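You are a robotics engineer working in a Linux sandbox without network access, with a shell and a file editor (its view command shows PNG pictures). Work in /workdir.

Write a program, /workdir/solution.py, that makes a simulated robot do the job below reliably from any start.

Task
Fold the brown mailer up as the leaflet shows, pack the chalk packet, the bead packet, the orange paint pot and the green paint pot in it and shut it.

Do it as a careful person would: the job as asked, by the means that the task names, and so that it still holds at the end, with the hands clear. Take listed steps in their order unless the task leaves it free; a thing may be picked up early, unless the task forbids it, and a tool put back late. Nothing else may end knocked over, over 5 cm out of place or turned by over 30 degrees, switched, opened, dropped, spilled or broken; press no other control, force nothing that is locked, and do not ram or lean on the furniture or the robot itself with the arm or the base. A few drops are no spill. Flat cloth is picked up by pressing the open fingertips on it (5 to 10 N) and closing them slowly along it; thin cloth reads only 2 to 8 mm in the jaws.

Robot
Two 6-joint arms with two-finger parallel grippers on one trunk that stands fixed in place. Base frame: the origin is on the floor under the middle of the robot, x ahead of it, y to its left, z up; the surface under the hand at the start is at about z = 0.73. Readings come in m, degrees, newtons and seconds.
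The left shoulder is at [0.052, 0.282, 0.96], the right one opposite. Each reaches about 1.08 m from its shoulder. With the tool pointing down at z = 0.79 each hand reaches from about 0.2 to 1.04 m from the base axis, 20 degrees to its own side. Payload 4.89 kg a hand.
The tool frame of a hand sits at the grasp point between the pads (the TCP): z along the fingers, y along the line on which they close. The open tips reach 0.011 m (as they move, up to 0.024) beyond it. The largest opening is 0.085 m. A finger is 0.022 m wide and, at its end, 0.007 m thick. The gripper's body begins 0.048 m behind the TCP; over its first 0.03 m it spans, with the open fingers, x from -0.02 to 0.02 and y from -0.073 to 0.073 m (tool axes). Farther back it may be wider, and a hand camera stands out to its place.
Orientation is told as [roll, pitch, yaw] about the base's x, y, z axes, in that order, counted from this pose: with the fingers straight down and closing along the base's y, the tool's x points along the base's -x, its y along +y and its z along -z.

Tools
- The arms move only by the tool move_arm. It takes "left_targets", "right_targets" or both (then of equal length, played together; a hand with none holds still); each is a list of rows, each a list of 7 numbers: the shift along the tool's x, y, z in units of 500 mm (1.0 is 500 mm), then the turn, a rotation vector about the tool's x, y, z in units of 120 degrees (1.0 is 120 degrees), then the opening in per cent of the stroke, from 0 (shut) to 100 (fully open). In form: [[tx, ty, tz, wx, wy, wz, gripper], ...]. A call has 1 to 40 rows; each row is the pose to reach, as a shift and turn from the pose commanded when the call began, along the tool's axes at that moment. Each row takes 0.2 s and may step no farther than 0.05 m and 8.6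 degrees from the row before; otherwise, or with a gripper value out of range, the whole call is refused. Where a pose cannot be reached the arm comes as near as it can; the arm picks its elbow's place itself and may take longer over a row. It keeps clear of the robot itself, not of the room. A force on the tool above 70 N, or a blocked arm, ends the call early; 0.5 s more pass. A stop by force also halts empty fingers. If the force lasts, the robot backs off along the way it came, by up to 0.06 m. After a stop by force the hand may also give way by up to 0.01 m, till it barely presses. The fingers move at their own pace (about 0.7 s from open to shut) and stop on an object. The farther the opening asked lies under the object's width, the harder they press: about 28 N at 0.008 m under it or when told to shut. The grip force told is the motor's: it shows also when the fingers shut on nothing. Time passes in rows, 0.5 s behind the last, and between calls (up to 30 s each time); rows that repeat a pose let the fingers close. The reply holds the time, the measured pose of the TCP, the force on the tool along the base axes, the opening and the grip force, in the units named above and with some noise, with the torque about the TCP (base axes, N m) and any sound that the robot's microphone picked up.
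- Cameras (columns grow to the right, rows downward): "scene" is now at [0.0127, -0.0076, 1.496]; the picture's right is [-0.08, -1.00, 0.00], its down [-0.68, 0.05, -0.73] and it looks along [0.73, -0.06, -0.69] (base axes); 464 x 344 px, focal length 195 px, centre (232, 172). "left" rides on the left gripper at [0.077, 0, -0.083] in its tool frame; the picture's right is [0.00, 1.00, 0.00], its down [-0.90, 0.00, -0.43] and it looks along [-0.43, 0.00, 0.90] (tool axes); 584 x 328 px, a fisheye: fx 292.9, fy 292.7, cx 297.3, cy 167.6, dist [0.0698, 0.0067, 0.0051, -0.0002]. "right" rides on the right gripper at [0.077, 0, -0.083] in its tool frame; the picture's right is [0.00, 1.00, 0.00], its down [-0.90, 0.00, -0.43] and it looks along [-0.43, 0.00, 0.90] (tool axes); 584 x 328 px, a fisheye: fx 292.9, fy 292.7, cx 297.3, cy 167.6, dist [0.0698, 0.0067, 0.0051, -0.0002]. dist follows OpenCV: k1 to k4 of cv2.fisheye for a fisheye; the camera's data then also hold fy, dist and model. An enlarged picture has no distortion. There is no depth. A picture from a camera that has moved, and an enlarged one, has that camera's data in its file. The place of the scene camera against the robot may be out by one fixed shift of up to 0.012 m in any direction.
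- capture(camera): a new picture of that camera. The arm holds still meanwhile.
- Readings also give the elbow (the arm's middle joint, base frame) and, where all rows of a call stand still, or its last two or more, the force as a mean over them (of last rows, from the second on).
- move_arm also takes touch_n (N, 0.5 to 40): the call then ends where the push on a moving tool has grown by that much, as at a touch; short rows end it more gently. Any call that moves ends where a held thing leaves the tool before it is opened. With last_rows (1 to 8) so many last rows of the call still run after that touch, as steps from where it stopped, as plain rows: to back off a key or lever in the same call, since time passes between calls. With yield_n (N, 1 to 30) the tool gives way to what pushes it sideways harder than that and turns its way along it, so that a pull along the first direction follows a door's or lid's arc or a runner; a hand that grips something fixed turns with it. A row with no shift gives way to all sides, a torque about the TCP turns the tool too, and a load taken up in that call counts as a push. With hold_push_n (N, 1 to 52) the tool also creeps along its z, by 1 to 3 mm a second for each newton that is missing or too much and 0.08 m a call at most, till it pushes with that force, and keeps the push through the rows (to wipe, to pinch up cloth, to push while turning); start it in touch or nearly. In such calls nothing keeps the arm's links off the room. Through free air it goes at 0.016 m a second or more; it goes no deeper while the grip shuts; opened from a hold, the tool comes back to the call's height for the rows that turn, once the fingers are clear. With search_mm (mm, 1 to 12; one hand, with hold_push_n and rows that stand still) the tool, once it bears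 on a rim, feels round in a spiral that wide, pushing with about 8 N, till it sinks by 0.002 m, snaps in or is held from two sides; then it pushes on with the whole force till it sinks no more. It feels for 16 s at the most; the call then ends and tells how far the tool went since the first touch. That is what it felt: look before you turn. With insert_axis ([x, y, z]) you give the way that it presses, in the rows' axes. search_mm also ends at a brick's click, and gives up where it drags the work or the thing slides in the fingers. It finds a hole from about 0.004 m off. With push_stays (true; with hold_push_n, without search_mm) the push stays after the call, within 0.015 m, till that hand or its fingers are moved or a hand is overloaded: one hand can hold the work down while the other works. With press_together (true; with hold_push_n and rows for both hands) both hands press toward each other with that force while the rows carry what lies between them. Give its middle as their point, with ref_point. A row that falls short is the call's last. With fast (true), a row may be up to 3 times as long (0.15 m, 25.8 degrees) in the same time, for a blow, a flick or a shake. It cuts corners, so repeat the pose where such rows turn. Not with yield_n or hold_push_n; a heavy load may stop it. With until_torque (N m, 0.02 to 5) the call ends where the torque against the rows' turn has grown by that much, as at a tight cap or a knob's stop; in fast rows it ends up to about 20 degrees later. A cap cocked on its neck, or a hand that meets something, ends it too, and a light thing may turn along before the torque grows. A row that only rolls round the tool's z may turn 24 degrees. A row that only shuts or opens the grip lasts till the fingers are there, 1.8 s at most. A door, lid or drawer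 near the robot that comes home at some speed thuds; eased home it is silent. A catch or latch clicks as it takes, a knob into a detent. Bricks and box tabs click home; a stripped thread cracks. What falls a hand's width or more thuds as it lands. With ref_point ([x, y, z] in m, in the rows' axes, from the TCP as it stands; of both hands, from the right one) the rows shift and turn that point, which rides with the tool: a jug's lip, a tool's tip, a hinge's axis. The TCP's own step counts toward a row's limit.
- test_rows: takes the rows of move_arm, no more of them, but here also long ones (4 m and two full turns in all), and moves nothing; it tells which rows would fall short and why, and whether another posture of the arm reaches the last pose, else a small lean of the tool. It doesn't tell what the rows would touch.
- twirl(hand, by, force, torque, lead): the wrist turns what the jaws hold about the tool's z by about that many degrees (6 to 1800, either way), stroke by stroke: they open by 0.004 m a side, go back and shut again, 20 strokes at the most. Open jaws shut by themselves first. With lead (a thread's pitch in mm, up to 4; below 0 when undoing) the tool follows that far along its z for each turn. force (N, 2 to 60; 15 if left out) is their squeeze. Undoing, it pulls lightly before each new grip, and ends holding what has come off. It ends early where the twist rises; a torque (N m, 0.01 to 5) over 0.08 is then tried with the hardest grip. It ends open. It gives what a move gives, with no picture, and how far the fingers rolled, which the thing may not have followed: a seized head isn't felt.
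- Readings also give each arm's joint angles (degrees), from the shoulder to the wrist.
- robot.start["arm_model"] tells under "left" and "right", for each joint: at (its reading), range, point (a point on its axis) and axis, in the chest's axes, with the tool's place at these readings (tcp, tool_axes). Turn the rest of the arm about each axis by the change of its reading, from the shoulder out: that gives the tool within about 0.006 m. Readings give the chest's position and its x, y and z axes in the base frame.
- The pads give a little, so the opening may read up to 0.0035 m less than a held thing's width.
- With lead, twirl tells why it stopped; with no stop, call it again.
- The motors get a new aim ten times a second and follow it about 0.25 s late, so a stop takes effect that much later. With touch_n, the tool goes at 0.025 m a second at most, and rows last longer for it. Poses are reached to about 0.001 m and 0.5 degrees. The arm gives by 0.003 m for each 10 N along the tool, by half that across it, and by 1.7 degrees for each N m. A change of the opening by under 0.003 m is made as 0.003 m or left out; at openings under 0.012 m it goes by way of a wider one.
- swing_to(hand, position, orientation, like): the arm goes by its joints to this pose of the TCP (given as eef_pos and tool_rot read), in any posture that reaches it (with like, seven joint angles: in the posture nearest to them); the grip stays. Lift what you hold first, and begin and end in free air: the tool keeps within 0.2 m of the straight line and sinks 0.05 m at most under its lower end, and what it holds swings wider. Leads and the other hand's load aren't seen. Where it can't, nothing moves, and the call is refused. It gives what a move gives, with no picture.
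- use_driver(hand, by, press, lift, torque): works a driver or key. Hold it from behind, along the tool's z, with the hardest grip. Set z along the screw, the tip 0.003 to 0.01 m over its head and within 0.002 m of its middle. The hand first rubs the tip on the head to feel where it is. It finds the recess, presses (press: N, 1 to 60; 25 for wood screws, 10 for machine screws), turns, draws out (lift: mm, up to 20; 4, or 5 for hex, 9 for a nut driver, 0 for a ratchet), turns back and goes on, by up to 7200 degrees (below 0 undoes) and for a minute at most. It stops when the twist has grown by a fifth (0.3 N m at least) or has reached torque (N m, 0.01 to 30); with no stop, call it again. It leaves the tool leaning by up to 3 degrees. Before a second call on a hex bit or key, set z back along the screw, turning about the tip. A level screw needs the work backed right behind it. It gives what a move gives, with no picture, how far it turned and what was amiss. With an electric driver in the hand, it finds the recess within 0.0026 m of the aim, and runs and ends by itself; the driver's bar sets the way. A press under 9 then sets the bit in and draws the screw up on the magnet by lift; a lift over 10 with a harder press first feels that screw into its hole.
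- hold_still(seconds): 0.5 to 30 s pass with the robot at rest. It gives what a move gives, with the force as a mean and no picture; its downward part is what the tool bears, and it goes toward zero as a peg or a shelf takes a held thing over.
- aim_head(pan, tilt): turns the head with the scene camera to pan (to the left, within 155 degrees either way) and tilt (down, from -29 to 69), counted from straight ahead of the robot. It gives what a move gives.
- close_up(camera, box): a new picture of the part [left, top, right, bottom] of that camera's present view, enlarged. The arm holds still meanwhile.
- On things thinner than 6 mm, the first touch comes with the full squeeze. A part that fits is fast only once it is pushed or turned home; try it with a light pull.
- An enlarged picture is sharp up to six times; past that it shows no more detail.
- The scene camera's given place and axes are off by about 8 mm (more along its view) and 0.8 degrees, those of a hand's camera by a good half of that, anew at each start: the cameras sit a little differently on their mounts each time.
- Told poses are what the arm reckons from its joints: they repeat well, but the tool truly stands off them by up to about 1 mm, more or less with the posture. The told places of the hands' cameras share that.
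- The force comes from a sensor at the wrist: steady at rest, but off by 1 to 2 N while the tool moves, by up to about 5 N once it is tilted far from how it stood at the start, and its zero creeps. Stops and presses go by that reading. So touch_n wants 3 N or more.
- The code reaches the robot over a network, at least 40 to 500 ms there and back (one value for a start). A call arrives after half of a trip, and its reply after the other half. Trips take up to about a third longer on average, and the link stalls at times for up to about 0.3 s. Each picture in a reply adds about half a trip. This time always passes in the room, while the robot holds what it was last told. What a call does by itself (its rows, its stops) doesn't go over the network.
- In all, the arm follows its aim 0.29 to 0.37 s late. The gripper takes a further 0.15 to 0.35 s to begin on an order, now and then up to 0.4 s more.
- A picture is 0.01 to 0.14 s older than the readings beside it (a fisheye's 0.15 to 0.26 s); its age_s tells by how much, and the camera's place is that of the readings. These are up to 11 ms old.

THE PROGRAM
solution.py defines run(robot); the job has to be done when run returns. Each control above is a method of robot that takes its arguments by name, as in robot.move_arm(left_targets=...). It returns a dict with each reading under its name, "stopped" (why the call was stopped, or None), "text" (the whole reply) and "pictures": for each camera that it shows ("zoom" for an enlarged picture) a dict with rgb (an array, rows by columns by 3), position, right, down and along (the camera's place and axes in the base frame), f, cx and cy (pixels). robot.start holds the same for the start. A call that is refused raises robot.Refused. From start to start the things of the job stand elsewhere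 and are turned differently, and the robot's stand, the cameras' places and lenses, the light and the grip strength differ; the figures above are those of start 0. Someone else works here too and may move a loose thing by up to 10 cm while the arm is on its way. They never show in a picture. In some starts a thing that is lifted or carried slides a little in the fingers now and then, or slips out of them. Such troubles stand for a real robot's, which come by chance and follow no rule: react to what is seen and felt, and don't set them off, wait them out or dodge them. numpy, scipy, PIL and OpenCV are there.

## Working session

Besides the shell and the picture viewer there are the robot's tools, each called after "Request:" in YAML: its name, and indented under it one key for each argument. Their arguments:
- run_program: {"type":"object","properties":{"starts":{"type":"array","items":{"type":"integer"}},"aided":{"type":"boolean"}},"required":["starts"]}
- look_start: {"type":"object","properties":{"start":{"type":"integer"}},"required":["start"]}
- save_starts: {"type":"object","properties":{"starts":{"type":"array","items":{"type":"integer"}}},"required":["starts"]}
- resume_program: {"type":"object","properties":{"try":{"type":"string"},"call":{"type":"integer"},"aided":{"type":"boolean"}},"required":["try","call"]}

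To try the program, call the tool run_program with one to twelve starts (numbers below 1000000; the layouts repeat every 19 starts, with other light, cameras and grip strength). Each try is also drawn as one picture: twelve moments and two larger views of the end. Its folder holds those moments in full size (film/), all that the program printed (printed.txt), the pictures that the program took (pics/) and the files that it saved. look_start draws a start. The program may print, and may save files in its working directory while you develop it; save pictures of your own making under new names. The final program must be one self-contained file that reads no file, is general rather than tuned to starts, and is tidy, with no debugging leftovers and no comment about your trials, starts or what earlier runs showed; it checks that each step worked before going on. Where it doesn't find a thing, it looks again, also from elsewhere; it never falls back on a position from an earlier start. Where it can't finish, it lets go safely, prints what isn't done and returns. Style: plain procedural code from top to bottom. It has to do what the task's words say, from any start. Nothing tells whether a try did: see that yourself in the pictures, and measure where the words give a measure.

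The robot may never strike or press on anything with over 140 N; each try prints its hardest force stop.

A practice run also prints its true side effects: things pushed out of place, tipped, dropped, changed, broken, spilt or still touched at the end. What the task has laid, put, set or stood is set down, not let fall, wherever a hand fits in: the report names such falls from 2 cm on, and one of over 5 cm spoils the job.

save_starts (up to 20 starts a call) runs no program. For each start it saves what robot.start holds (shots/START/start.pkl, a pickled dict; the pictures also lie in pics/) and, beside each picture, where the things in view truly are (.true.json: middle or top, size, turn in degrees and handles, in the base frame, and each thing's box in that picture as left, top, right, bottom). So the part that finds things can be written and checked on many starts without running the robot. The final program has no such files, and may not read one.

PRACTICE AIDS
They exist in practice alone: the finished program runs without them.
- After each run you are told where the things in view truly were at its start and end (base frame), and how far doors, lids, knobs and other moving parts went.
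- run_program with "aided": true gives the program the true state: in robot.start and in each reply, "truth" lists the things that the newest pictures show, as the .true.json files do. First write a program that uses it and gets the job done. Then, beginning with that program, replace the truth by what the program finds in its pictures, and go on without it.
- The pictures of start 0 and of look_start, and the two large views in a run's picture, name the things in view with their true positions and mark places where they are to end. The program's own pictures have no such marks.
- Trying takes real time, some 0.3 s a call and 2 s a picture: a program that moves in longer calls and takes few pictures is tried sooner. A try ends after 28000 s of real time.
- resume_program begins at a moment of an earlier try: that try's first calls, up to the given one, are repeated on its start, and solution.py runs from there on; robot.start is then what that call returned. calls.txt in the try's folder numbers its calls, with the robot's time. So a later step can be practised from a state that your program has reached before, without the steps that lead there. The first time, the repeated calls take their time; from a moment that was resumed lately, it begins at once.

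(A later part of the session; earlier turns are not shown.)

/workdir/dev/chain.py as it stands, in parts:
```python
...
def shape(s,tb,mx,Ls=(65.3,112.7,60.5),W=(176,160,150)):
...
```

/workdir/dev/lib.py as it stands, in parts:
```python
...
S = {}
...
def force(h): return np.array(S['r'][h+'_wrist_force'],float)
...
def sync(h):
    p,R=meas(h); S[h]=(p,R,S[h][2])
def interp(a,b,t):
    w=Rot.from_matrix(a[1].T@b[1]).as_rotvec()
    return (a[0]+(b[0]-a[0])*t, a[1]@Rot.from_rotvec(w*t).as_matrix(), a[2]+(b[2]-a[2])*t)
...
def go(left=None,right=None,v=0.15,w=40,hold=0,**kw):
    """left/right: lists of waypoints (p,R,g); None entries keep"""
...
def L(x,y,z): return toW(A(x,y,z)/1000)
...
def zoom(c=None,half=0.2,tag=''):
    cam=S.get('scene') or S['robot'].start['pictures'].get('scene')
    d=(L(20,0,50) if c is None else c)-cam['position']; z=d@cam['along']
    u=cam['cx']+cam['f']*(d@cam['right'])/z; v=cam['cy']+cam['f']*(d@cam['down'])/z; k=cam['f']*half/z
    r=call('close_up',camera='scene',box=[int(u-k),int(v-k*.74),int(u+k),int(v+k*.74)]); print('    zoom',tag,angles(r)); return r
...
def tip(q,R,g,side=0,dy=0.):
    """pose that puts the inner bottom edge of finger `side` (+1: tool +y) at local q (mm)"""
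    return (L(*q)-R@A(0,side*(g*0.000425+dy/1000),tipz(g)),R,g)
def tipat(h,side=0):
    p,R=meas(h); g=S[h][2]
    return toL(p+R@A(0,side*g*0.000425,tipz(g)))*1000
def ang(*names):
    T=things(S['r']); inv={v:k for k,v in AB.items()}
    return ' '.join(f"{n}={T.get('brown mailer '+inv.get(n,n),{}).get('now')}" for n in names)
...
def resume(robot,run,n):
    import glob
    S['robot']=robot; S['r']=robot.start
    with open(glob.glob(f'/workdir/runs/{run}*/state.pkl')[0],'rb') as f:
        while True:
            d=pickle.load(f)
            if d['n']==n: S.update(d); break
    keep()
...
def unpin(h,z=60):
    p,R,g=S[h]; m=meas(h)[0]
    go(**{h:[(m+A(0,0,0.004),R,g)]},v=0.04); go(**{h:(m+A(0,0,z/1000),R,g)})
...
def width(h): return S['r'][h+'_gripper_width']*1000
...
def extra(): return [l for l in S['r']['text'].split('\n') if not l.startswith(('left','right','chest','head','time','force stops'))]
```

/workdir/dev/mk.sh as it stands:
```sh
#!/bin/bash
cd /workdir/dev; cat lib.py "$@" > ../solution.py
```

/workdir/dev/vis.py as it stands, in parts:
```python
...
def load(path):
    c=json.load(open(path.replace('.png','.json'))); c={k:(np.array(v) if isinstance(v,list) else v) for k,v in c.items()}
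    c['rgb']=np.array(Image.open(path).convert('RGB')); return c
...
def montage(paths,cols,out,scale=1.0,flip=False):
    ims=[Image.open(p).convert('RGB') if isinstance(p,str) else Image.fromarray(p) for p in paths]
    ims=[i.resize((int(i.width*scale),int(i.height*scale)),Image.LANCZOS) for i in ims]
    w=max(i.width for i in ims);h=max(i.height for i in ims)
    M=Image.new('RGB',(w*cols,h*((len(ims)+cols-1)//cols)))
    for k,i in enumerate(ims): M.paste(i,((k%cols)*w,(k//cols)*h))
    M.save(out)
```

View /workdir/pics/m.png

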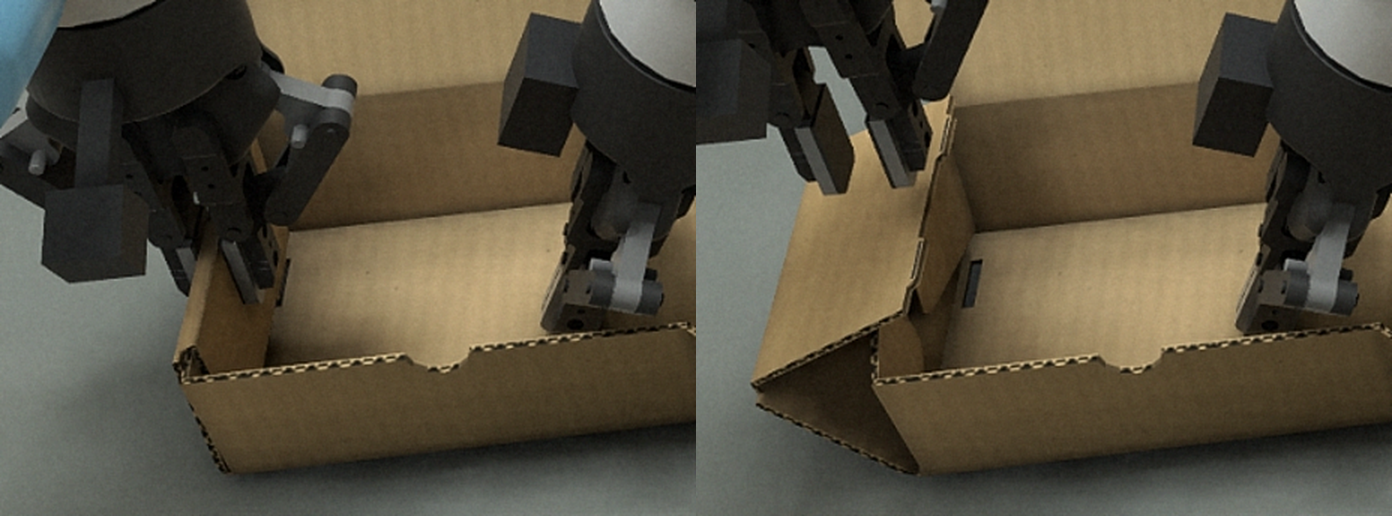

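```bash
cd /workdir/dev; cat > geo.py <<'EOF'
# clearance model (mm, blank frame)
import numpy as np, cv2
from scipy.spatial import cKDTree
from scipy.spatial.transform import Rotation as Rot
R0=np.diag([-1.,1.,-1.])
def A(*a): return np.array(a,float)
def rv(v): return Rot.from_rotvec(np.radians(np.asarray(v,float))).as_matrix()
def cs(a): return np.cos(np.radians(a)),np.sin(np.radians(a))
def ori(cam,lean=0,to=0):
    c,s=cs(to); return rv(A(-s,c,0)*lean)@rv([0,0,cam-180])@R0
def tipz(w): return np.interp(w/0.85,[0,25,50,75,100],[24,23.8,21.8,17.6,11])
def box(x,y,z,d=4):
    g=[np.linspace(a,b,max(2,int(abs(b-a)/d)+1)) for a,b in (x,y,z)]
    P=np.stack(np.meshgrid(*g,indexing='ij'),-1); m=np.ones(P.shape[:3],bool); m[1:-1,1:-1,1:-1]=False
    return P[m]
def cyl(r,z0,z1,d=5):
    a=np.linspace(0,2*np.pi,int(2*np.pi*r/d),endpoint=False)
    return np.vstack([np.c_[rr*np.cos(a),rr*np.sin(a),a*0+z] for z in np.arange(z0,z1+.1,d) for rr in ([r] if z>z0 else [r,r*.7,r*.4])])*A(1,1,-1)
_c={}
def hand(w=0):
    """points in tool frame (TCP origin), and whether they belong to the fingertip (first 30 mm)"""
    if w in _c: return _c[w]
    t=tipz(w); P=[]
    for s in (1,-1):
        for d in np.arange(0,112,3.):
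            out=np.interp(d,[0,6,36,46,87,100,112],[w/2+7,w/2+13,w/2+13,w/2+33,63+w*.15,60+w*.1,38])
            inn=np.interp(d,[0,37,45,88,90],[w/2,w/2,w/2+5,7,0]); hx=np.interp(d,[0,36,42,90,112],[11,11,19.5,20,30])
            P.append(box((-hx,hx),(s*inn,s*out),(t-d,t-d))) 
    P+=[cyl(37.5,90,140),cyl(45,140,260),box((60,90),(-20,20),(-80,-118)),box((30,60),(-10,10),(-105,-120)),box((-53,-30),(-12,12),(-84,-124))]
    P=np.unique(np.vstack(P),axis=0); _c[w]=P; return P
def place(q,R,w=0,side=0,skip=0):
    P=hand(w); t=tipz(w); P=P[P[:,2]<=t-skip+1e-6]
    return (P-A(0,side*w/2,t))@R.T+A(*q)
def poly(pts,d=4):
    pts=np.array(pts,float); lo=pts.min(0); hi=pts.max(0)
    G=np.stack(np.meshgrid(np.arange(lo[0],hi[0],d),np.arange(lo[1],hi[1],d)),-1).reshape(-1,2)
    G=G[[cv2.pointPolygonTest(pts.astype(np.float32),tuple(map(float,g)),False)>=0 for g in G]]
    E=[a+(b-a)*t for a,b in zip(pts,np.roll(pts,1,0)) for t in np.linspace(0,1,int(np.linalg.norm(b-a)/2)+2)]
    G=np.vstack([G,E]); return np.c_[G,np.full(len(G),1.35)]
def rect(x0,x1,y0,y1): return poly([(x0,y0),(x1,y0),(x1,y1),(x0,y1)])
FL={'F':rect(-124.3,-59,-88,88),'B':rect(59,124.3,-88,88),'Lid':rect(124.3,237,-80,80),'tuck':poly([(237,-75),(276,-75),(291,-68),(297.5,-53),(297.5,53),(291,68),(276,75),(237,75)]),
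 'e':poly([(62,87),(122.5,87),(120.5,117.5),(106,142.5),(62,142.5)]),'w':poly([(126.5,80),(232.5,80),(230,115),(213,135.3),(176,135.3),(153,122),(140,110)]),
 'O':rect(-60.7,60.7,90.7,155.8),'T':rect(-57,57,155.8,162.7),'I':rect(-55,55,162.7,227),'base':rect(-59,59,-90.7,90.7)}
def fold(P,pt,ax,a):
    o=A(*pt,1.35); return (P-o)@rv(A(*ax)*a).T+o
def mailer(**a):
    g=lambda k,d=90: a.get(k,d); M={'base':FL['base']}
    fB=lambda P: fold(P,(59,0),(0,-1,0),g('B')); fF=lambda P: fold(P,(-59,0),(0,1,0),g('F')); fL=lambda P: fB(fold(P,(124.3,0),(0,-1,0),g('Lid',-22)))
    M['F']=fF(FL['F']); M['B']=fB(FL['B']); M['Lid']=fL(FL['Lid']); M['tuck']=fL(fold(FL['tuck'],(237,0),(0,-1,0),g('tuck',0)))
    for s,n in ((1,'l'),(-1,'r')):
        m=A(1,s,1); N=n.upper()
        M[n+'fe']=fF(fold(FL['e'],(0,87),(1,0,0),g(n+'fe'))*A(-1,s,1)); M[n+'be']=fB(fold(FL['e'],(0,87),(1,0,0),g(n+'be'))*m)
        M[n+'w']=fL(fold(FL['w'],(0,80),(1,0,0),g(n+'w',0))*m)
        fO=lambda P: fold(P,(0,90.7),(1,0,0),g(N+'O')); fT=lambda P: fO(fold(P,(0,155.8),(1,0,0),g(N+'T')))
        M[N+'O']=fO(FL['O'])*m; M[N+'T']=fT(FL['T'])*m; M[N+'I']=fT(fold(FL['I'],(0,162.7),(1,0,0),g(N+'I')))*m
    return M
def dist(P,Q): return cKDTree(Q).query(P,distance_upper_bound=60)[0].min()
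def near(P,M,lim=12):
    T=cKDTree(P); o={k:round(float(T.query(v,distance_upper_bound=60)[0].min())-1.35,1) for k,v in M.items()}
    o['table']=round(float(P[:,2].min()),1)
    return {k:v for k,v in o.items() if v<lim}
def draw(M,hands,out,views=((0,2),(1,2),(1,0)),k=1.3,lim=((-200,260),(-230,230),(-10,300))):
    ims=[]
    for i,j in views:
        im=np.full((int(460*k),int((lim[i][1]-lim[i][0])*k),3),255,np.uint8)
        for P,c in [(np.vstack(list(M.values())),(40,110,170))]+list(zip(hands,[(255,0,0),(0,150,0),(0,0,255),(200,0,200)]*5)):
            u=((P[:,i]-lim[i][0])*k).astype(int); v=(im.shape[0]-1-(P[:,j]-lim[j][0])*k).astype(int)
            if i==1: u=im.shape[1]-1-u
            ok=(u>=0)&(v>=0)&(u<im.shape[1])&(v<im.shape[0]); im[v[ok],u[ok]]=c
        ims.append(im)
    cv2.imwrite(out,np.hstack(ims))
EOF
cat > /tmp/s.py <<'EOF'
import sys; sys.path.insert(0,'/workdir/dev')
from geo import *
M=mailer(F=82,B=82,rfe=-38,rbe=-38,RO=0,RT=0,RI=0,LT=60,LI=120)
for fx,fl in ((0,0),(-20,0),(-20,15),(-25,25)):
    F=place((fx,87,38),ori(180,fl,180),11); print('fork',fx,fl,near(F,M)); TF=cKDTree(F)
    TM=cKDTree(np.vstack([v for k,v in M.items()])); res=[]
    for px in (15,25,35,42):
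      for lean in (30,40,50,60):
        for to in (-75,-90,-105):
          for cam in range(60,361,30):
            P=place((px,87,73),ori(cam,lean,to),0); Q=place((px,87,73),ori(cam,lean,to),0,skip=25)
            a=TF.query(P[::2],distance_upper_bound=30)[0].min(); b=TM.query(Q[::2],distance_upper_bound=30)[0].min()
            res.append((round(min(a,b*1.3),1),round(a,1),round(b,1),px,lean,to,cam))
    for r in sorted(res,reverse=True)[:5]: print('   ',[float(x) for x in r])
EOF
time python3 /tmp/s.py
```

```text
fork 0 0 {'lfe': 4.2, 'lbe': 4.2, 'LO': 0.5, 'LT': 1.0, 'LI': 1.9}
    [1.8, 1.9, 1.3, 35.0, 50.0, -75.0, 180.0]
    [1.2, 1.3, 0.9, 42.0, 50.0, -75.0, 330.0]
    [1.1, 1.9, 0.8, 35.0, 50.0, -75.0, 360.0]
    [1.1, 1.3, 0.8, 42.0, 50.0, -75.0, 150.0]
    [1.0, 1.0, 0.9, 25.0, 60.0, -75.0, 330.0]
fork -20 0 {'lfe': 4.2, 'LO': 0.5, 'LT': 1.0, 'LI': 1.9}
    [7.0, 7.0, 7.6, 35.0, 60.0, -90.0, 150.0]
    [6.5, 6.5, 10.3, 42.0, 50.0, -90.0, 180.0]
    [6.0, 6.0, 8.3, 35.0, 60.0, -90.0, 180.0]
    [4.9, 4.9, 16.4, 35.0, 50.0, -90.0, 180.0]
    [4.6, 4.6, 15.9, 35.0, 50.0, -90.0, 150.0]
fork -20 15 {'lfe': 4.2, 'LO': 0.5, 'LT': 0.5, 'LI': 1.9}
    [18.7, 18.7, 16.7, 25.0, 60.0, -90.0, 180.0]
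    [16.0, 16.0, 14.0, 25.0, 40.0, -75.0, 180.0]
    [14.3, 14.3, 16.4, 35.0, 50.0, -90.0, 180.0]
    [14.2, 14.2, 12.1, 15.0, 50.0, -75.0, 180.0]
    [13.4, 14.0, 10.3, 42.0, 50.0, -90.0, 180.0]
fork -25 25 {'F': 6.5, 'lfe': 4.2, 'LO': 0.5, 'LT': 0.5, 'LI': 1.9}
    [26.0, 26.0, 22.6, 15.0, 40.0, -75.0, 180.0]
    [20.1, 22.6, 15.5, 35.0, 30.0, -75.0, 180.0]
    [19.3, 19.3, 16.7, 25.0, 60.0, -90.0, 180.0]
    [19.2, 19.2, 25.4, 15.0, 60.0, -90.0, 180.0]
    [18.4, 18.4, 16.0, 25.0, 60.0, -90.0, 150.0]
real	0m43.418s
user	0m43.366s
sys	0m0.083s
```

```bash
cd /workdir/dev; cat > e6.py <<'EOF'
def run(robot):
    resume(robot,'027',108); s=1; h='left'; o='right'
    A5=lambda: ang('F','B','lfe','lbe','LO','LT','LI')
    go(left=tip((0,88,36),ori(180),14/.85),hold=3); sync(h)
    go(left=tip((-22,88,36),ori(180,20,180),14/.85),v=0.05,hold=2); print(A5(),force(h),width(h),extra(),S['n'])
    R=ori(180,40,-80)
    unpin(o,80); go(right=[tip((10,-20,100),ori(225,30,-90),0),tip((20,0,100),R,0),tip((20,88,88),R,0)],v=0.15,hold=2); print(A5(),force(h),force(o),extra(),S['n'])
    zoom(L(0,50,40),0.13)
    for z in (76,72,68,64,60,56,52,48):
        go(right=tip((20,88,z),R,0),v=0.02,hold=3); print(z,A5(),force(h),force(o),tipat(o),extra(),S['n'])
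        if force(o)[2]>42: break
    zoom(L(0,50,40),0.13)
    go(right=tip((20,80,95),R,0),v=0.03,hold=3); print(A5(),extra())
    go(left=tip((-22,88,36),ori(180,20,180),30),hold=3); print(A5(),extra())
    go(right=tip((0,-50,100),R,0)); go(left=tip((-22,88,100),ori(180,20,180),30),hold=3); print(A5(),extra(),S['n']); zoom(L(0,50,40),0.13)
EOF
./mk.sh e6.py
```

```text
(no output)
```

Request:
resume_program:
  try: "027_start17"
  call: 108
  aided: true

```text
start 17: the program ran to its end; ended at 348 s after 20 calls; force stops 0; side effects: kit left side is still touched; kit left inner is still touched; picture: runs/029_start17/film.png
truly, at the start (base frame, m): brown mailer middle [0.696, 0.162, 0.731], turned -93.0 degrees; chalk packet middle [0.723, -0.224, 0.744], turned 45.0 degrees; brown mailer inside top [0.7, 0.162, 0.733], turned -93.0 degrees; bead packet middle [0.774, -0.173, 0.745], turned 45.0 degrees; orange paint pot middle [0.799, -0.299, 0.746], turned 45.0 degrees; green paint pot middle [0.85, -0.249, 0.746], turned 45.0 degrees; brown mailer front wall middle [0.605, 0.167, 0.731], turned to 0.0 degrees (shut 90.0, open 0.0); brown mailer left front ear middle [0.613, 0.281, 0.731], turned to -0.0 degrees (shut 90.0, open 0.0); brown mailer right front ear middle [0.599, 0.054, 0.731], turned to -0.0 degrees (shut 90.0, open 0.0); brown mailer left outer wall middle [0.704, 0.285, 0.731], turned to -0.0 degrees (shut 90.0, open 0.0); brown mailer left wall top middle [0.706, 0.321, 0.731], turned to 0.0 degrees (shut 90.0, open 0.0); brown mailer right outer wall middle [0.689, 0.039, 0.731], turned to -0.0 degrees (shut 90.0, open 0.0); brown mailer left inner wall middle [0.708, 0.356, 0.731], turned to 0.0 degrees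 (shut 90.0, open 0.0); brown mailer back wall middle [0.788, 0.156, 0.731], turned to -0.0 degrees (shut 90.0, open 0.0); brown mailer right wall top middle [0.687, 0.003, 0.731], turned to 0.0 degrees (shut 90.0, open 0.0); brown mailer left back ear middle [0.793, 0.27, 0.731], turned to 0.0 degrees (shut 90.0, open 0.0)
truly, at the end (base frame, m): brown mailer middle [0.669, 0.204, 0.776], turned -88.0 degrees; chalk packet middle [0.723, -0.224, 0.744], turned 45.0 degrees; brown mailer inside top [0.673, 0.204, 0.776], turned -88.0 degrees; bead packet middle [0.774, -0.173, 0.745], turned 45.0 degrees; brown mailer left front ear middle [0.641, 0.284, 0.831], turned to 89.3 degrees (shut 90.0, open 0.0); brown mailer left wall top middle [0.687, 0.285, 0.85], turned to 42.3 degrees (shut 90.0, open 0.0); brown mailer left inner wall middle [0.68, 0.271, 0.824], turned to 111.0 degrees (shut 90.0, open 0.0); brown mailer left outer wall middle [0.676, 0.291, 0.818], turned to 89.0 degrees (shut 90.0, open 0.0); brown mailer left back ear middle [0.712, 0.29, 0.807], turned to 89.3 degrees (shut 90.0, open 0.0); brown mailer right front ear middle [0.607, 0.087, 0.814], turned to -37.5 degrees (shut 90.0, open 0.0); brown mailer front wall middle [0.619, 0.195, 0.826], turned to 82.1 degrees (shut 90.0, open 0.0); brown mailer right outer wall middle [0.673, 0.081, 0.761], turned to 0.7 degrees (shut 90.0, open 0.0); brown mailer right back ear middle [0.756, 0.099, 0.764], turned to -35.8 degrees (shut 90.0, open 0.0); brown mailer back wall middle [0.739, 0.205, 0.786], turned to 81.8 degrees (shut 90.0, open 0.0); brown mailer right wall top middle [0.675, 0.045, 0.757], turned to 0.6 degrees (shut 90.0, open 0.0); brown mailer right lid wing middle [0.802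, 0.096, 0.838], turned to 0.0 degrees (shut 90.0, open 0.0)
truly, parts that move: brown mailer front wall turns from 90 (shut) to 0 (open) degrees: 0 at the start, 0 to 82.1 on the way, 82.1 at the end; brown mailer left front ear turns from 90 (shut) to 0 (open) degrees: -0 at the start, -0 to 89.9 on the way, 89.3 at the end; brown mailer right front ear turns from 90 (shut) to 0 (open) degrees: -0 at the start, -37.5 to -0 on the way, -37.5 at the end; brown mailer left outer wall turns from 90 (shut) to 0 (open) degrees: -0 at the start, -0 to 90.4 on the way, 89 at the end; brown mailer left wall top turns from 90 (shut) to 0 (open) degrees: 0 at the start, 0 to 58 on the way, 42.3 at the end; brown mailer right outer wall turns from 90 (shut) to 0 (open) degrees: -0 at the start, -0 to 0.7 on the way, 0.7 at the end; brown mailer left inner wall turns from 90 (shut) to 0 (open) degrees: 0 at the start, 0 to 121.7 on the way, 111 at the end; brown mailer back wall turns from 90 (shut) to 0 (open) degrees: -0 at the start, -0 to 81.8 on the way, 81.8 at the end
F=82.1 B=81.7 lfe=89.9 lbe=None LO=90.4 LT=49.4 LI=121.7 [ 0.6 -1.3  0.2] 14.1 [] 110
F=82.1 B=81.7 lfe=89.9 lbe=None LO=90.3 LT=49.5 LI=120.7 [-0.4  1.4 -1.1] [-0.8 -1.7 -1.2] [] 113
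    zoom  B=82 F=82 lfe=90 LI=121 lw=0 LO=90 LT=50 Lid=-23 rbe=-36 rfe=-38 rw=0 RO=0 RT=-0 tuck flap=4 @[-2.  3.  1.] y-90.0 t0
76 F=82.1 B=81.7 lfe=89.9 lbe=None LO=90.3 LT=49.5 LI=120.7 [-0.1  1.3 -1. ] [-0.8 -1.6 -0.8] [20.1264 88.0031 75.2229] [] 115
72 F=82.1 B=81.7 lfe=89.9 lbe=None LO=90.3 LT=49.5 LI=120.7 [-0.4  1.2 -1. ] [-0.3 -2.7  1.2] [20.1529 87.6078 72.1229] [] 116
68 F=82.1 B=81.7 lfe=89.8 lbe=None LO=90.2 LT=50.5 LI=119.8 [ 0.2  3.4 -1.1] [-0.9 -4.9  4.4] [20.9617 87.3691 70.2725] [] 117
64 F=82.1 B=81.8 lfe=89.7 lbe=None LO=90.1 LT=52.3 LI=118.7 [ 0.2  4.1 -1.3] [-0.7 -5.4  7.4] [21.0539 86.6083 68.0923] [] 118
60 F=82.1 B=81.8 lfe=89.9 lbe=None LO=90.3 LT=52.9 LI=119.9 [-0.6  3.9 -0.9] [ 0.4 -4.7  2.4] [20.9264 86.7031 59.9229] [] 119
56 F=82.1 B=81.8 lfe=89.9 lbe=None LO=90.3 LT=52.9 LI=120.1 [-0.8  4.3 -0.7] [-0.2 -5.2  2.2] [20.4264 86.4031 56.1229] [] 120
52 F=82.1 B=81.8 lfe=89.9 lbe=None LO=90.3 LT=53.1 LI=120.3 [-0.8  4.8 -0.9] [ 0.3 -5.7  2.9] [20.2264 86.6031 52.3229] [] 121
48 F=82.1 B=81.8 lfe=89.9 lbe=None LO=90.3 LT=53.6 LI=120.4 [-1.4  4.9 -0.8] [ 0.7 -6.1  2.9] [20.2264 86.2031 48.4229] [] 122
    zoom  B=82 F=82 lfe=90 LI=120 lw=0 LO=90 LT=54 Lid=-23 rbe=-36 rfe=-38 rw=0 RO=0 RT=-0 tuck flap=4 @[9. 5. 4.] y-83.0 t2
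F=82.1 B=81.8 lfe=89.9 lbe=None LO=90.3 LT=53.6 LI=120.0 []
F=82.1 B=81.8 lfe=89.4 lbe=None LO=89.2 LT=44.9 LI=112.3 []
F=82.1 B=81.8 lfe=89.3 lbe=None LO=89.0 LT=42.3 LI=111.0 [] 127
    zoom  B=82 F=82 lfe=89 LI=111 lw=0 LO=89 LT=42 Lid=-23 rbe=-36 rfe=-38 RI=0 rw=0 RO=1 RT=1 @[-10.  15.  46.] y-88.0 t20
```

```bash
cd /workdir; python3 -c "
import sys; sys.path.insert(0,'dev'); from vis import *
montage(sorted(glob.glob('runs/029*/pics/*.png')),3,'pics/m.png',1.1)"
```

```text
(no output)
```

View /workdir/pics/m.png

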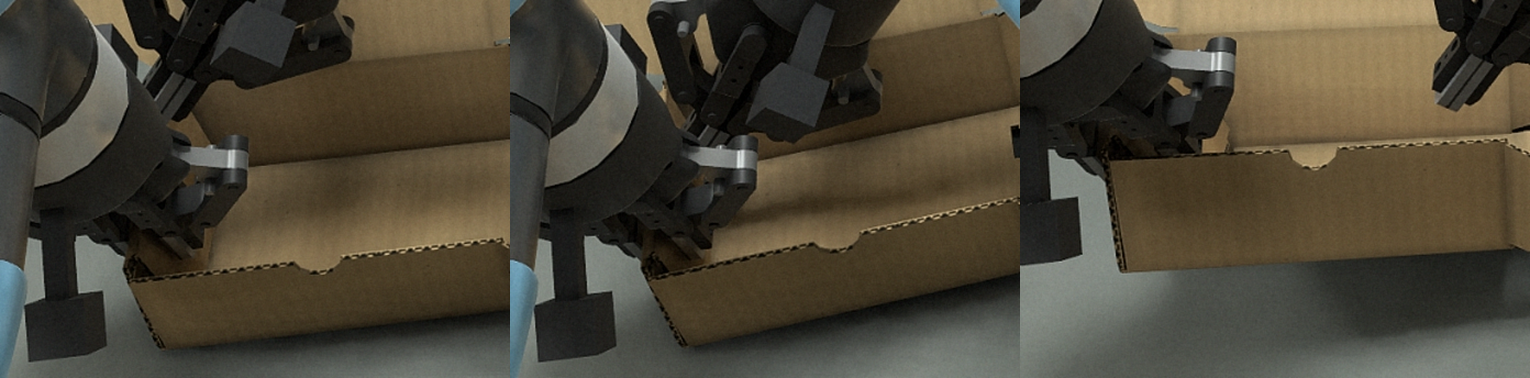

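```bash
cd /workdir/dev; cat > /tmp/s.py <<'EOF'
import sys; sys.path.insert(0,'/workdir/dev')
from geo import *
M=mailer(F=82,B=82,rfe=-38,rbe=-38,RO=90,RT=90,RI=90,LT=60,LI=120)
F=place((-25,87,38),ori(180,20,180),11)
for lean in (60,70,75,80):
    c,s=cs(lean); R=ori(180,lean,-90); q=A(15,85,71)+A(0,s,-c)*16+A(0,c,s)*13
    P=place(q,R); print(lean,q,dist(P,F),near(P,M,20))
draw(M,[F,P],'/workdir/pics/m.png',k=1)
EOF
python3 /tmp/s.py
cat > e6.py <<'EOF'
def run(robot):
    resume(robot,'027',108); s=1; h='left'; o='right'
    A5=lambda: ang('F','B','lfe','LO','LT','LI')
    go(left=tip((0,88,36),ori(180),14/.85),hold=3); sync(h)
    go(left=tip((-25,88,38),ori(180,20,180),14/.85),v=0.05,hold=2)
    go(left=tip((-25,88.5,38),ori(180,20,180),10.3/.85),hold=6); print(A5(),force(h),width(h),extra(),S['n'])
    lean=75; R=ori(180,lean,-90); c,sn=cs(lean)
    def P(z): return tip(A(15,87,z)+A(0,sn,-c)*16+A(0,c,sn)*13,R,0)
    unpin(o,80); go(right=[tip((10,-20,110),ori(180,50,-90),0),tip((15,30,110),R,0),P(90)],v=0.15,hold=2); print(A5(),force(h),force(o),extra(),S['n'])
    for z in (76,72,68,64,60,56,52,48):
        go(right=P(z),v=0.02,hold=3); print(z,A5(),force(h),force(o),tipat(o)[2].round(1),extra(),S['n'])
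        if force(o)[2]>42: break
    zoom(L(0,50,40),0.13)
    go(right=P(90),v=0.03,hold=3); print(A5(),extra())
    go(left=tip((-25,88,38),ori(180,20,180),30),hold=3); print(A5(),extra(),S['n']); zoom(L(0,50,40),0.13)
EOF
./mk.sh e6.py
```

```text
60 [ 15.         105.35640646  74.25833025] 4.4590952782015245 {'lfe': 17.7, 'lbe': 5.3, 'LO': -0.2, 'LT': -0.2, 'LI': -0.1}
70 [ 15.         104.4813438   77.74368178] 10.655794065309243 {'Lid': 17.5, 'lfe': 18.7, 'lbe': 6.0, 'LO': 1.0, 'LT': 0.1, 'LI': 0.1}
75 [ 15.         103.81946081  79.41593102] 13.98581607068903 {'F': 19.7, 'Lid': 13.7, 'lfe': 19.1, 'lbe': 6.4, 'LO': 1.6, 'LT': 0.1, 'LI': 0.1, 'RO': 16.5, 'RT': 14.8, 'RI': 14.8}
80 [ 15.         103.01435036  81.02412995] 16.561417598693467 {'F': 12.1, 'Lid': 9.8, 'lfe': 19.4, 'lbe': 6.7, 'LO': 2.2, 'LT': 0.2, 'LI': 0.2, 'RO': 1.7, 'RT': 1.0, 'RI': 1.8}
```

Request:
resume_program:
  try: "027_start17"
  call: 108
  aided: true

```text
start 17: the program ran to its end; ended at 346 s after 18 calls; force stops 0; side effects: kit left side is still touched; kit left inner is still touched; picture: runs/030_start17/film.png
truly, at the start (base frame, m): brown mailer middle [0.696, 0.162, 0.731], turned -93.0 degrees; chalk packet middle [0.723, -0.224, 0.744], turned 45.0 degrees; brown mailer inside top [0.7, 0.162, 0.733], turned -93.0 degrees; bead packet middle [0.774, -0.173, 0.745], turned 45.0 degrees; orange paint pot middle [0.799, -0.299, 0.746], turned 45.0 degrees; green paint pot middle [0.85, -0.249, 0.746], turned 45.0 degrees; brown mailer front wall middle [0.605, 0.167, 0.731], turned to 0.0 degrees (shut 90.0, open 0.0); brown mailer left front ear middle [0.613, 0.281, 0.731], turned to -0.0 degrees (shut 90.0, open 0.0); brown mailer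 right front ear middle [0.599, 0.054, 0.731], turned to -0.0 degrees (shut 90.0, open 0.0); brown mailer left outer wall middle [0.704, 0.285, 0.731], turned to -0.0 degrees (shut 90.0, open 0.0); brown mailer left wall top middle [0.706, 0.321, 0.731], turned to 0.0 degrees (shut 90.0, open 0.0); brown mailer right outer wall middle [0.689, 0.039, 0.731], turned to -0.0 degrees (shut 90.0, open 0.0); brown mailer left inner wall middle [0.708, 0.356, 0.731], turned to 0.0 degrees (shut 90.0, open 0.0); brown mailer back wall middle [0.788, 0.156, 0.731], turned to -0.0 degrees (shut 90.0, open 0.0); brown mailer right wall top middle [0.687, 0.003, 0.731], turned to 0.0 degrees (shut 90.0, open 0.0); brown mailer left back ear middle [0.793, 0.27, 0.731], turned to 0.0 degrees (shut 90.0, open 0.0)
truly, at the end (base frame, m): brown mailer middle [0.675, 0.196, 0.731], turned -92.0 degrees; brown mailer inside top [0.679, 0.196, 0.733], turned -92.0 degrees; green paint pot middle [0.855, -0.249, 0.746], turned 45.0 degrees; brown mailer left front ear middle [0.64, 0.285, 0.766], turned to 89.3 degrees (shut 90.0, open 0.0); brown mailer left wall top middle [0.678, 0.286, 0.799], turned to 44.0 degrees (shut 90.0, open 0.0); brown mailer left inner wall middle [0.677, 0.269, 0.773], turned to 109.6 degrees (shut 90.0, open 0.0); brown mailer left outer wall middle [0.678, 0.288, 0.764], turned to 88.9 degrees (shut 90.0, open 0.0); brown mailer left lid wing middle [0.776, 0.297, 0.846], turned to 0.1 degrees (shut 90.0, open 0.0); brown mailer front wall middle [0.612, 0.198, 0.763], turned to 82.2 degrees (shut 90.0, open 0.0); brown mailer back wall middle [0.739, 0.195, 0.764], turned to 81.9 degrees (shut 90.0, open 0.0); brown mailer lid middle [0.773, 0.194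, 0.845], turned to -22.9 degrees (shut 90.0, open 0.0); brown mailer tuck flap middle [0.815, 0.192, 0.92], turned to 4.4 degrees (shut 90.0, open 0.0); brown mailer right front ear middle [0.593, 0.09, 0.76], turned to -37.5 degrees (shut 90.0, open 0.0); brown mailer right lid wing middle [0.77, 0.09, 0.846], turned to 0.0 degrees (shut 90.0, open 0.0); brown mailer right back ear middle [0.751, 0.086, 0.76], turned to -36.4 degrees (shut 90.0, open 0.0); brown mailer right outer wall middle [0.672, 0.073, 0.732], turned to 0.1 degrees (shut 90.0, open 0.0)
truly, parts that move: brown mailer front wall turns from 90 (shut) to 0 (open) degrees: 0 at the start, 0 to 82.2 on the way, 82.2 at the end; brown mailer left front ear turns from 90 (shut) to 0 (open) degrees: -0 at the start, -0 to 89.9 on the way, 89.3 at the end; brown mailer right front ear turns from 90 (shut) to 0 (open) degrees: -0 at the start, -37.5 to -0 on the way, -37.5 at the end; brown mailer left outer wall turns from 90 (shut) to 0 (open) degrees: -0 at the start, -0 to 90.4 on the way, 88.9 at the end; brown mailer left wall top turns from 90 (shut) to 0 (open) degrees: 0 at the start, 0 to 58 on the way, 44 at the end; brown mailer right outer wall turns from 90 (shut) to 0 (open) degrees: -0 at the start, -0 to 0.7 on the way, 0.1 at the end; brown mailer left inner wall turns from 90 (shut) to 0 (open) degrees: 0 at the start, 0 to 121.8 on the way, 109.6 at the end; brown mailer back wall turns from 90 (shut) to 0 (open) degrees: -0 at the start, -0 to 81.9 on the way, 81.9 at the end
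ght hand): the arm was blocked (forearm on something outside); the commanded pose is now the measured one
   !! {'the right forearm leant on something, up to 64 N': '', 'hardest press of base, trunk or arm so far': '67 N'}
56 F=82.2 B=81.9 lfe=89.9 LO=90.3 LT=55.3 LI=120.1 [-1.4  0.8 -0.5] [-0.5 -3.  -3.3] 90.2 ['the right forearm leant on something, up to 64 N', 'hardest press of base, trunk or arm so far: 67 N', 'stops so far: 3', 'stopped in row 5 (right hand): the arm was blocked (forearm on something outside); the commanded pose is now the measured one'] 120
   !!STOP stopped in row 5 (right hand): the arm was blocked (forearm on something outside); the commanded pose is now the measured one
   !! {'the right forearm leant on something, up to 72 N': '', 'hardest press of base, trunk or arm so far': '67 N'}
52 F=82.2 B=81.9 lfe=89.9 LO=90.3 LT=55.4 LI=120.1 [-0.5  1.3 -1.5] [-0.9 -3.1 -2.4] 88.8 ['the right forearm leant on something, up to 72 N', 'hardest press of base, trunk or arm so far: 67 N', 'stops so far: 4', 'stopped in row 5 (right hand): the arm was blocked (forearm on something outside); the commanded pose is now the measured one'] 121
   !!STOP stopped in row 5 (right hand): the arm was blocked (forearm on something outside); the commanded pose is now the measured one
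   !! {'the right forearm leant on something, up to 60 N': '', 'hardest press of base, trunk or arm so far': '67 N'}
48 F=82.2 B=81.9 lfe=89.9 LO=90.3 LT=55.4 LI=120.0 [-0.5  1.1 -1.6] [-0.9 -3.  -2.6] 92.5 ['the right forearm leant on something, up to 60 N', 'hardest press of base, trunk or arm so far: 67 N', 'stops so far: 5', 'stopped in row 5 (right hand): the arm was blocked (forearm on something outside); the commanded pose is now the measured one'] 122
    zoom  B=82 F=82 lfe=90 LI=120 lw=0 LO=90 LT=55 Lid=-23 rbe=-36 rfe=-38 rw=0 RO=0 RT=-0 tuck flap=4 @[-3.  2.  2.] y-90.0 t0
   !! {'the right forearm leant on something, up to 21 N': '', 'hardest press of base, trunk or arm so far': '67 N'}
F=82.2 B=81.9 lfe=89.9 LO=90.3 LT=55.4 LI=120.0 ['the right forearm leant on something, up to 21 N', 'hardest press of base, trunk or arm so far: 67 N', 'stops so far: 5']
   !! {'hardest press of base, trunk or arm so far': '67 N'}
F=82.2 B=81.9 lfe=89.3 LO=88.9 LT=44.0 LI=109.6 ['hardest press of base, trunk or arm so far: 67 N', 'stops so far: 5'] 125
    zoom  B=82 F=82 lfe=89 LI=110 lw=0 LO=89 LT=44 Lid=-23 rbe=-36 rfe=-38 rw=0 RO=0 RT=-0 tuck flap=4 @[-4.  7.  1.] y-92.0 t0
```

View /workdir/runs/030_start17/film.png

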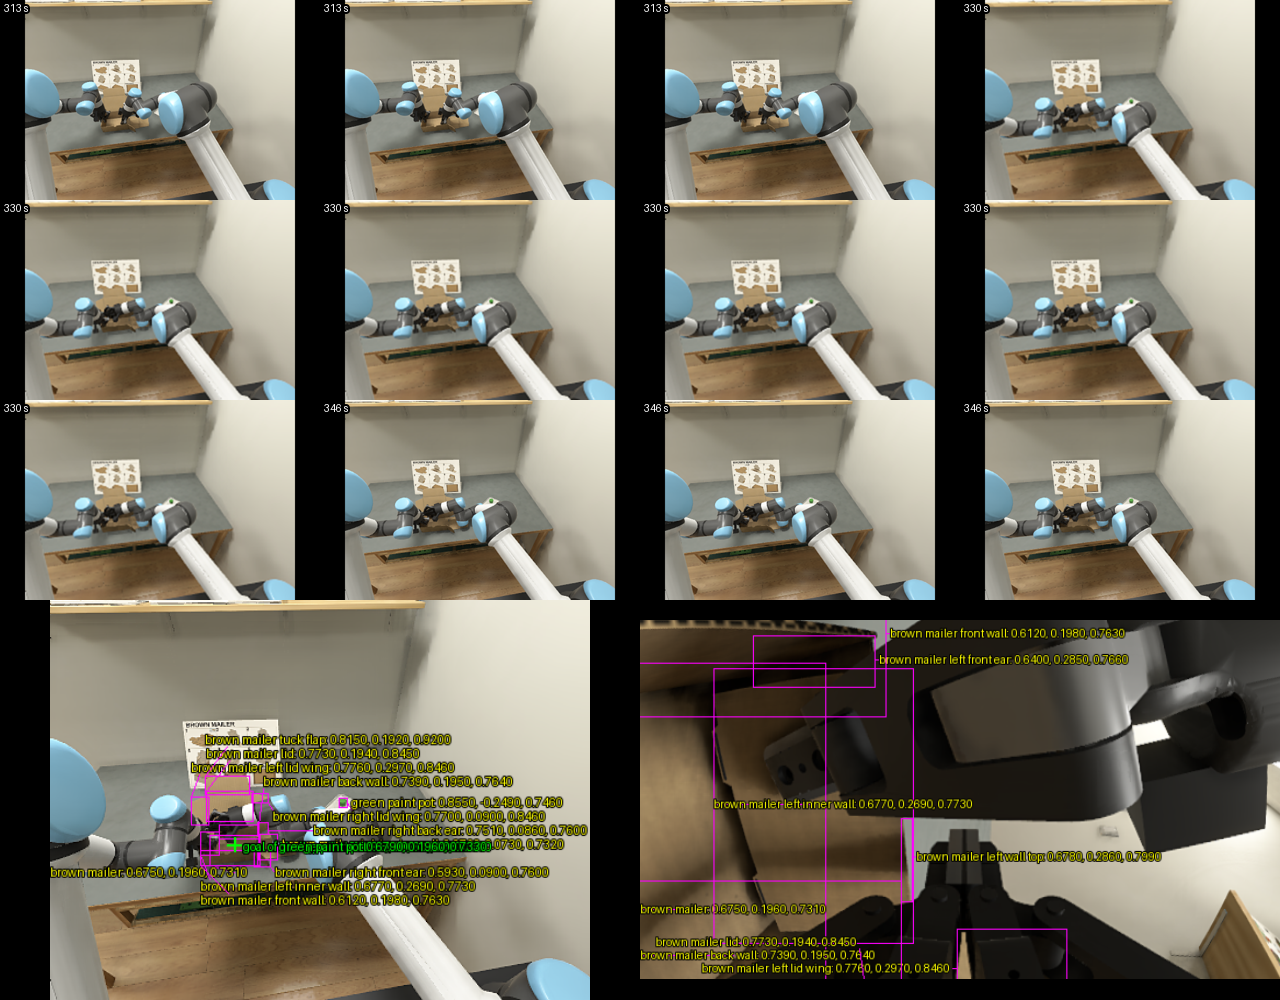

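```bash
cd /workdir; python3 -c "
import pickle,numpy as np
d=pickle.load(open('shots/17/start.pkl','rb')); 
for j in d['arm_model']['right']['joints'] if 'joints' in d['arm_model']['right'] else d['arm_model']['right'].items(): print(j)
print({k:v for k,v in d['arm_model']['right'].items() if k!='joints'})
"; cat dev/chain.py | head -40
```

```text
('at', [8.89, 0.01, 0.0, 100.69, 100.71, 89.99, 8.88])
('range', [[-170.0, 170.0], [-95.0, 112.0], [0.0, 0.0], [2.0, 164.0], [-66.0, 273.0], [-170.0, 170.0], [-175.0, 175.0]])
('point', [[0.06, -0.42, 0.0], [0.0387, -0.2837, 0.0], [0.0387, -0.2837, 0.0], [0.059, -0.4131, 0.425], [0.4396, -0.3536, 0.3522], [0.42, -0.2281, 0.3522], [0.5188, -0.2126, 0.2522]])
('axis', [[0.0, 0.0, 1.0], [-0.1545, 0.988, 0.0], [0.0, 0.0, 0.0], [-0.1545, 0.988, 0.0], [0.1545, -0.988, 0.0], [-0.988, -0.1545, -0.0002], [0.0001, 0.0001, -1.0]])
('slides', [False, False, False, False, False, False, False])
('tcp', [0.5188, -0.2126, 0.1102])
('tool_axes', [[-1.0, -0.0001, -0.0001], [-0.0001, 1.0, 0.0001], [0.0001, 0.0001, -1.0]])
{'at': [8.89, 0.01, 0.0, 100.69, 100.71, 89.99, 8.88], 'range': [[-170.0, 170.0], [-95.0, 112.0], [0.0, 0.0], [2.0, 164.0], [-66.0, 273.0], [-170.0, 170.0], [-175.0, 175.0]], 'point': [[0.06, -0.42, 0.0], [0.0387, -0.2837, 0.0], [0.0387, -0.2837, 0.0], [0.059, -0.4131, 0.425], [0.4396, -0.3536, 0.3522], [0.42, -0.2281, 0.3522], [0.5188, -0.2126, 0.2522]], 'axis': [[0.0, 0.0, 1.0], [-0.1545, 0.988, 0.0], [0.0, 0.0, 0.0], [-0.1545, 0.988, 0.0], [0.1545, -0.988, 0.0], [-0.988, -0.1545, -0.0002], [0.0001, 0.0001, -1.0]], 'slides': [False, False, False, False, False, False, False], 'tcp': [0.5188, -0.2126, 0.1102], 'tool_axes': [[-1.0, -0.0001, -0.0001], [-0.0001, 1.0, 0.0001], [0.0001, 0.0001, -1.0]]}
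import numpy as np
def Mof(t): return t if t<15 else .4*t+9
def inv(m): return m if m<15 else (m-9)/.4
def shape(s,tb,mx,Ls=(65.3,112.7,60.5),W=(176,160,150)):
    a=[tb]+[x-Mof(x) for x in mx[1:]]
    for it in range(50):
        ps=np.cumsum(a); P=[np.zeros(2)]
        for l,p in zip(Ls,ps): P.append(P[-1]+l*np.array([np.cos(np.radians(p)),np.sin(np.radians(p))]))
        i=int(np.searchsorted(np.cumsum(Ls),s)); u=(P[i+1]-P[i])/Ls[i]; c=P[i]+u*(s-sum(Ls[:i]))
        d=[(c-P[k])@u for k in range(i+1)]; F=Mof(tb)*W[0]/d[0]
        for k in range(1,3):
            m=F*d[k]/W[k] if k<=i else 0
            t=inv(m) if m>Mof(mx[k]) else mx[k]-Mof(mx[k])+m
            a[k]=.5*a[k]+.5*t
    return a,c,np.array([u[1],-u[0]])
if __name__=='__main__':
    mx=[0,0,45]
    for s,tb in [(220,2),(220,10),(220,20),(220,30),(220,42),(170,48),(120,55),(80,62),(50,70)]:
        a,c,n=shape(s,tb,mx); mx=[max(x,y) for x,y in zip(mx,a)]
        print(s,np.round(a),np.round(c+[59,1.35]),np.round(c+n*11+[59,1.35]))
```

```bash
cd /workdir/dev; cat >> geo.py <<'EOF'
import pickle
AM=pickle.load(open('/workdir/shots/17/start.pkl','rb'))['arm_model']
def fk(h,q):
    m=AM[h]; R=np.eye(3); t=np.zeros(3); pts=[];axs=[]
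    for i in range(7):
        p=A(*m['point'][i]); a=A(*m['axis'][i]); pts.append(R@p+t); axs.append(R@a)
        Q=rv(a*(q[i]-m['at'][i])); t=R@(p-Q@p)+t; R=R@Q
    o=A(0,0,0.96); return R@A(*m['tcp'])+t+o,R@np.array(m['tool_axes']).T,np.array(pts)+o,np.array(axs)
def ik(h,p,R,q=None):
    q=np.array(AM[h]['at'] if q is None else q,float)
    for it in range(200):
        p0,Q,P,X=fk(h,q); e=np.r_[p-p0,0.3*Rot.from_matrix(R@Q.T).as_rotvec()]
        if np.linalg.norm(e)<1e-4: break
        e*=min(1,0.05/np.linalg.norm(e)); J=np.vstack([np.cross(X,p0-P).T,0.3*X.T])
        q+=np.degrees(J.T@np.linalg.solve(J@J.T+1e-5*np.eye(6),e))
    return q,np.linalg.norm(p-p0)
def tube(a,b,r,d=12):
    a=A(*a);b=A(*b);u=(b-a)/np.linalg.norm(b-a); v=np.cross(u,[0.3,0.5,0.8]); v/=np.linalg.norm(v); w=np.cross(u,v)
    t=np.linspace(0,2*np.pi,int(2*np.pi*r/d),endpoint=False); C=np.outer(np.cos(t),v)*r+np.outer(np.sin(t),w)*r
    return np.vstack([a+(b-a)*s+C for s in np.linspace(0,1,int(np.linalg.norm(b-a)/d)+2)]+[a+C*.5,b+C*.5])
def arm(h,q,R,w=0,side=0,c=(0.68,0.19),yaw=0):
    """arm points in the blank frame for tip q"""
    Z=rv([0,0,yaw]); o=A(*c,0.73); p=o+Z@(A(*q)-R@A(0,side*w/2,tipz(w)))/1000
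    j,e=ik(h,p,Z@R); _,Q,P,X=fk(h,j); P=(P-o)@Z*1000; X=X@Z
    w3=(p-o)@Z*1000-R[:,2]*242; w2=w3-X[5]*((w3-P[5])@X[5]); w1=w2-X[4]*((w2-P[4])@X[4])
    el=P[3]-X[4]*((P[3]-w1)@X[4]); u=(w2-w1)/np.linalg.norm(w2-w1); v=(w3-w2)/np.linalg.norm(w3-w2)
    return np.vstack([tube(el,w1,42),tube(w1-u*60,w2,44),tube(w2-v*60,w3,42),tube(w3-R[:,2]*60,w3+R[:,2]*90,42)]),np.round(j[[0,1,3,4,5,6]]).astype(int),round(e*1000)
EOF
cat > /tmp/s.py <<'EOF'
import sys; sys.path.insert(0,'/workdir/dev')
from geo import *
for h,s in (('right',-1),('left',1)):
  for lean in (0,30,40,50,60,75):
    P,j,e=arm(h,(-25,-s*76,8) if lean<70 else (15,104,90),ori(180,lean,90*s)); print(h,lean,j,e,P[P[:,2].argmin()].round())
M=mailer(F=82,B=82,LT=60,LI=120)
for fx in (15,22,30):
  F=place((fx,87,38),ori(180),9); print(fx,near(F,M))
  for bx in (-25,-32):
    for lean in (35,40,45):
      for to in (-90,-100):
        P=place((bx,76,7.2),ori(180,lean,to)); print('   ',bx,lean,to,round(dist(P,F),1),{k:v for k,v in near(place((bx,76,7.2),ori(180,lean,to),skip=20),M,10).items()})
EOF
python3 /tmp/s.py
```

```text
right 0 [41 75 24 99 90 41] 0 [ 11.  54. 184.]
right 30 [ 33  63  60 141  65  37] 0 [-24. -48. 139.]
right 40 [ 31  63  66 153  57  38] 0 [-137. -160.  110.]
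right 50 [ 29  66  69 164  48  41] 0 [-127. -187.   63.]
right 60 [ 27  70  68 177  40  46] 0 [-115. -198.    9.]
right 75 [ 26  78  52 188  30  62] 0 [ -26. -179.    1.]
left 0 [ 16  41  94 135  90  16] 0 [ 11. -98. 184.]
left 30 [  4  41 104 146  60   4] 0 [-23.  48. 139.]
left 40 [  0  42 105 148  50   0] 0 [-27.  69. 116.]
left 50 [ -3  45 106 148  40  -5] 0 [-24.  86.  89.]
left 60 [ -6  48 106 145  30 -11] 0 [-28.  97.  60.]
left 75 [-24  46  90  80  28 -59] 0 [ 19. 285.  95.]
15 {'lfe': 11.5, 'lbe': 3.2, 'LO': -0.2, 'LT': 0.3, 'LI': 0.9}
    -25 35 -90 0.5 {'lfe': 9.0, 'LT': 6.6, 'LI': 6.6}
    -25 35 -100 1.5 {'F': 4.5, 'lfe': 7.9, 'LT': 5.4, 'LI': 5.4}
    -25 40 -90 0.3 {}
    -25 40 -100 4.5 {'F': 1.5}
    -25 45 -90 0.3 {}
    -25 45 -100 6.8 {'base': 9.0, 'F': -0.7}
    -32 35 -90 1.0 {'F': 7.4, 'lfe': 9.0, 'LT': 6.6, 'LI': 6.6}
    -32 35 -100 7.4 {'F': -0.9, 'lfe': 7.8, 'LT': 5.5, 'LI': 5.7}
    -32 40 -90 1.2 {'F': 5.3}
    -32 40 -100 11.4 {'F': -1.0}
    -32 45 -90 1.4 {'F': 4.3}
    -32 45 -100 13.6 {'base': 9.1, 'F': -1.1}
22 {'lbe': 3.2, 'LO': -0.5, 'LT': 0.3, 'LI': 0.9}
    -25 35 -90 1.0 {'lfe': 9.0, 'LT': 6.6, 'LI': 6.6}
    -25 35 -100 7.4 {'F': 4.5, 'lfe': 7.9, 'LT': 5.4, 'LI': 5.4}
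    -25 40 -90 1.2 {}
    -25 40 -100 11.4 {'F': 1.5}
    -25 45 -90 1.4 {}
    -25 45 -100 13.6 {'base': 9.0, 'F': -0.7}
    -32 35 -90 4.1 {'F': 7.4, 'lfe': 9.0, 'LT': 6.6, 'LI': 6.6}
    -32 35 -100 9.1 {'F': -0.9, 'lfe': 7.8, 'LT': 5.5, 'LI': 5.7}
    -32 40 -90 4.7 {'F': 5.3}
    -32 40 -100 18.4 {'F': -1.0}
    -32 45 -90 5.8 {'F': 4.3}
    -32 45 -100 20.5 {'base': 9.1, 'F': -1.1}
30 {'lbe': 3.2, 'LO': -0.5, 'LT': 0.3, 'LI': 0.9}
    -25 35 -90 4.9 {'lfe': 9.0, 'LT': 6.6, 'LI': 6.6}
    -25 35 -100 9.2 {'F': 4.5, 'lfe': 7.9, 'LT': 5.4, 'LI': 5.4}
    -25 40 -90 5.7 {}
    -25 40 -100 18.4 {'F': 1.5}
    -25 45 -90 6.6 {}
    -25 45 -100 21.5 {'base': 9.0, 'F': -0.7}
    -32 35 -90 10.9 {'F': 7.4, 'lfe': 9.0, 'LT': 6.6, 'LI': 6.6}
    -32 35 -100 9.0 {'F': -0.9, 'lfe': 7.8, 'LT': 5.5, 'LI': 5.7}
    -32 40 -90 12.6 {'F': 5.3}
    -32 40 -100 18.5 {'F': -1.0}
    -32 45 -90 13.1 {'F': 4.3}
    -32 45 -100 26.9 {'base': 9.1, 'F': -1.1}
```

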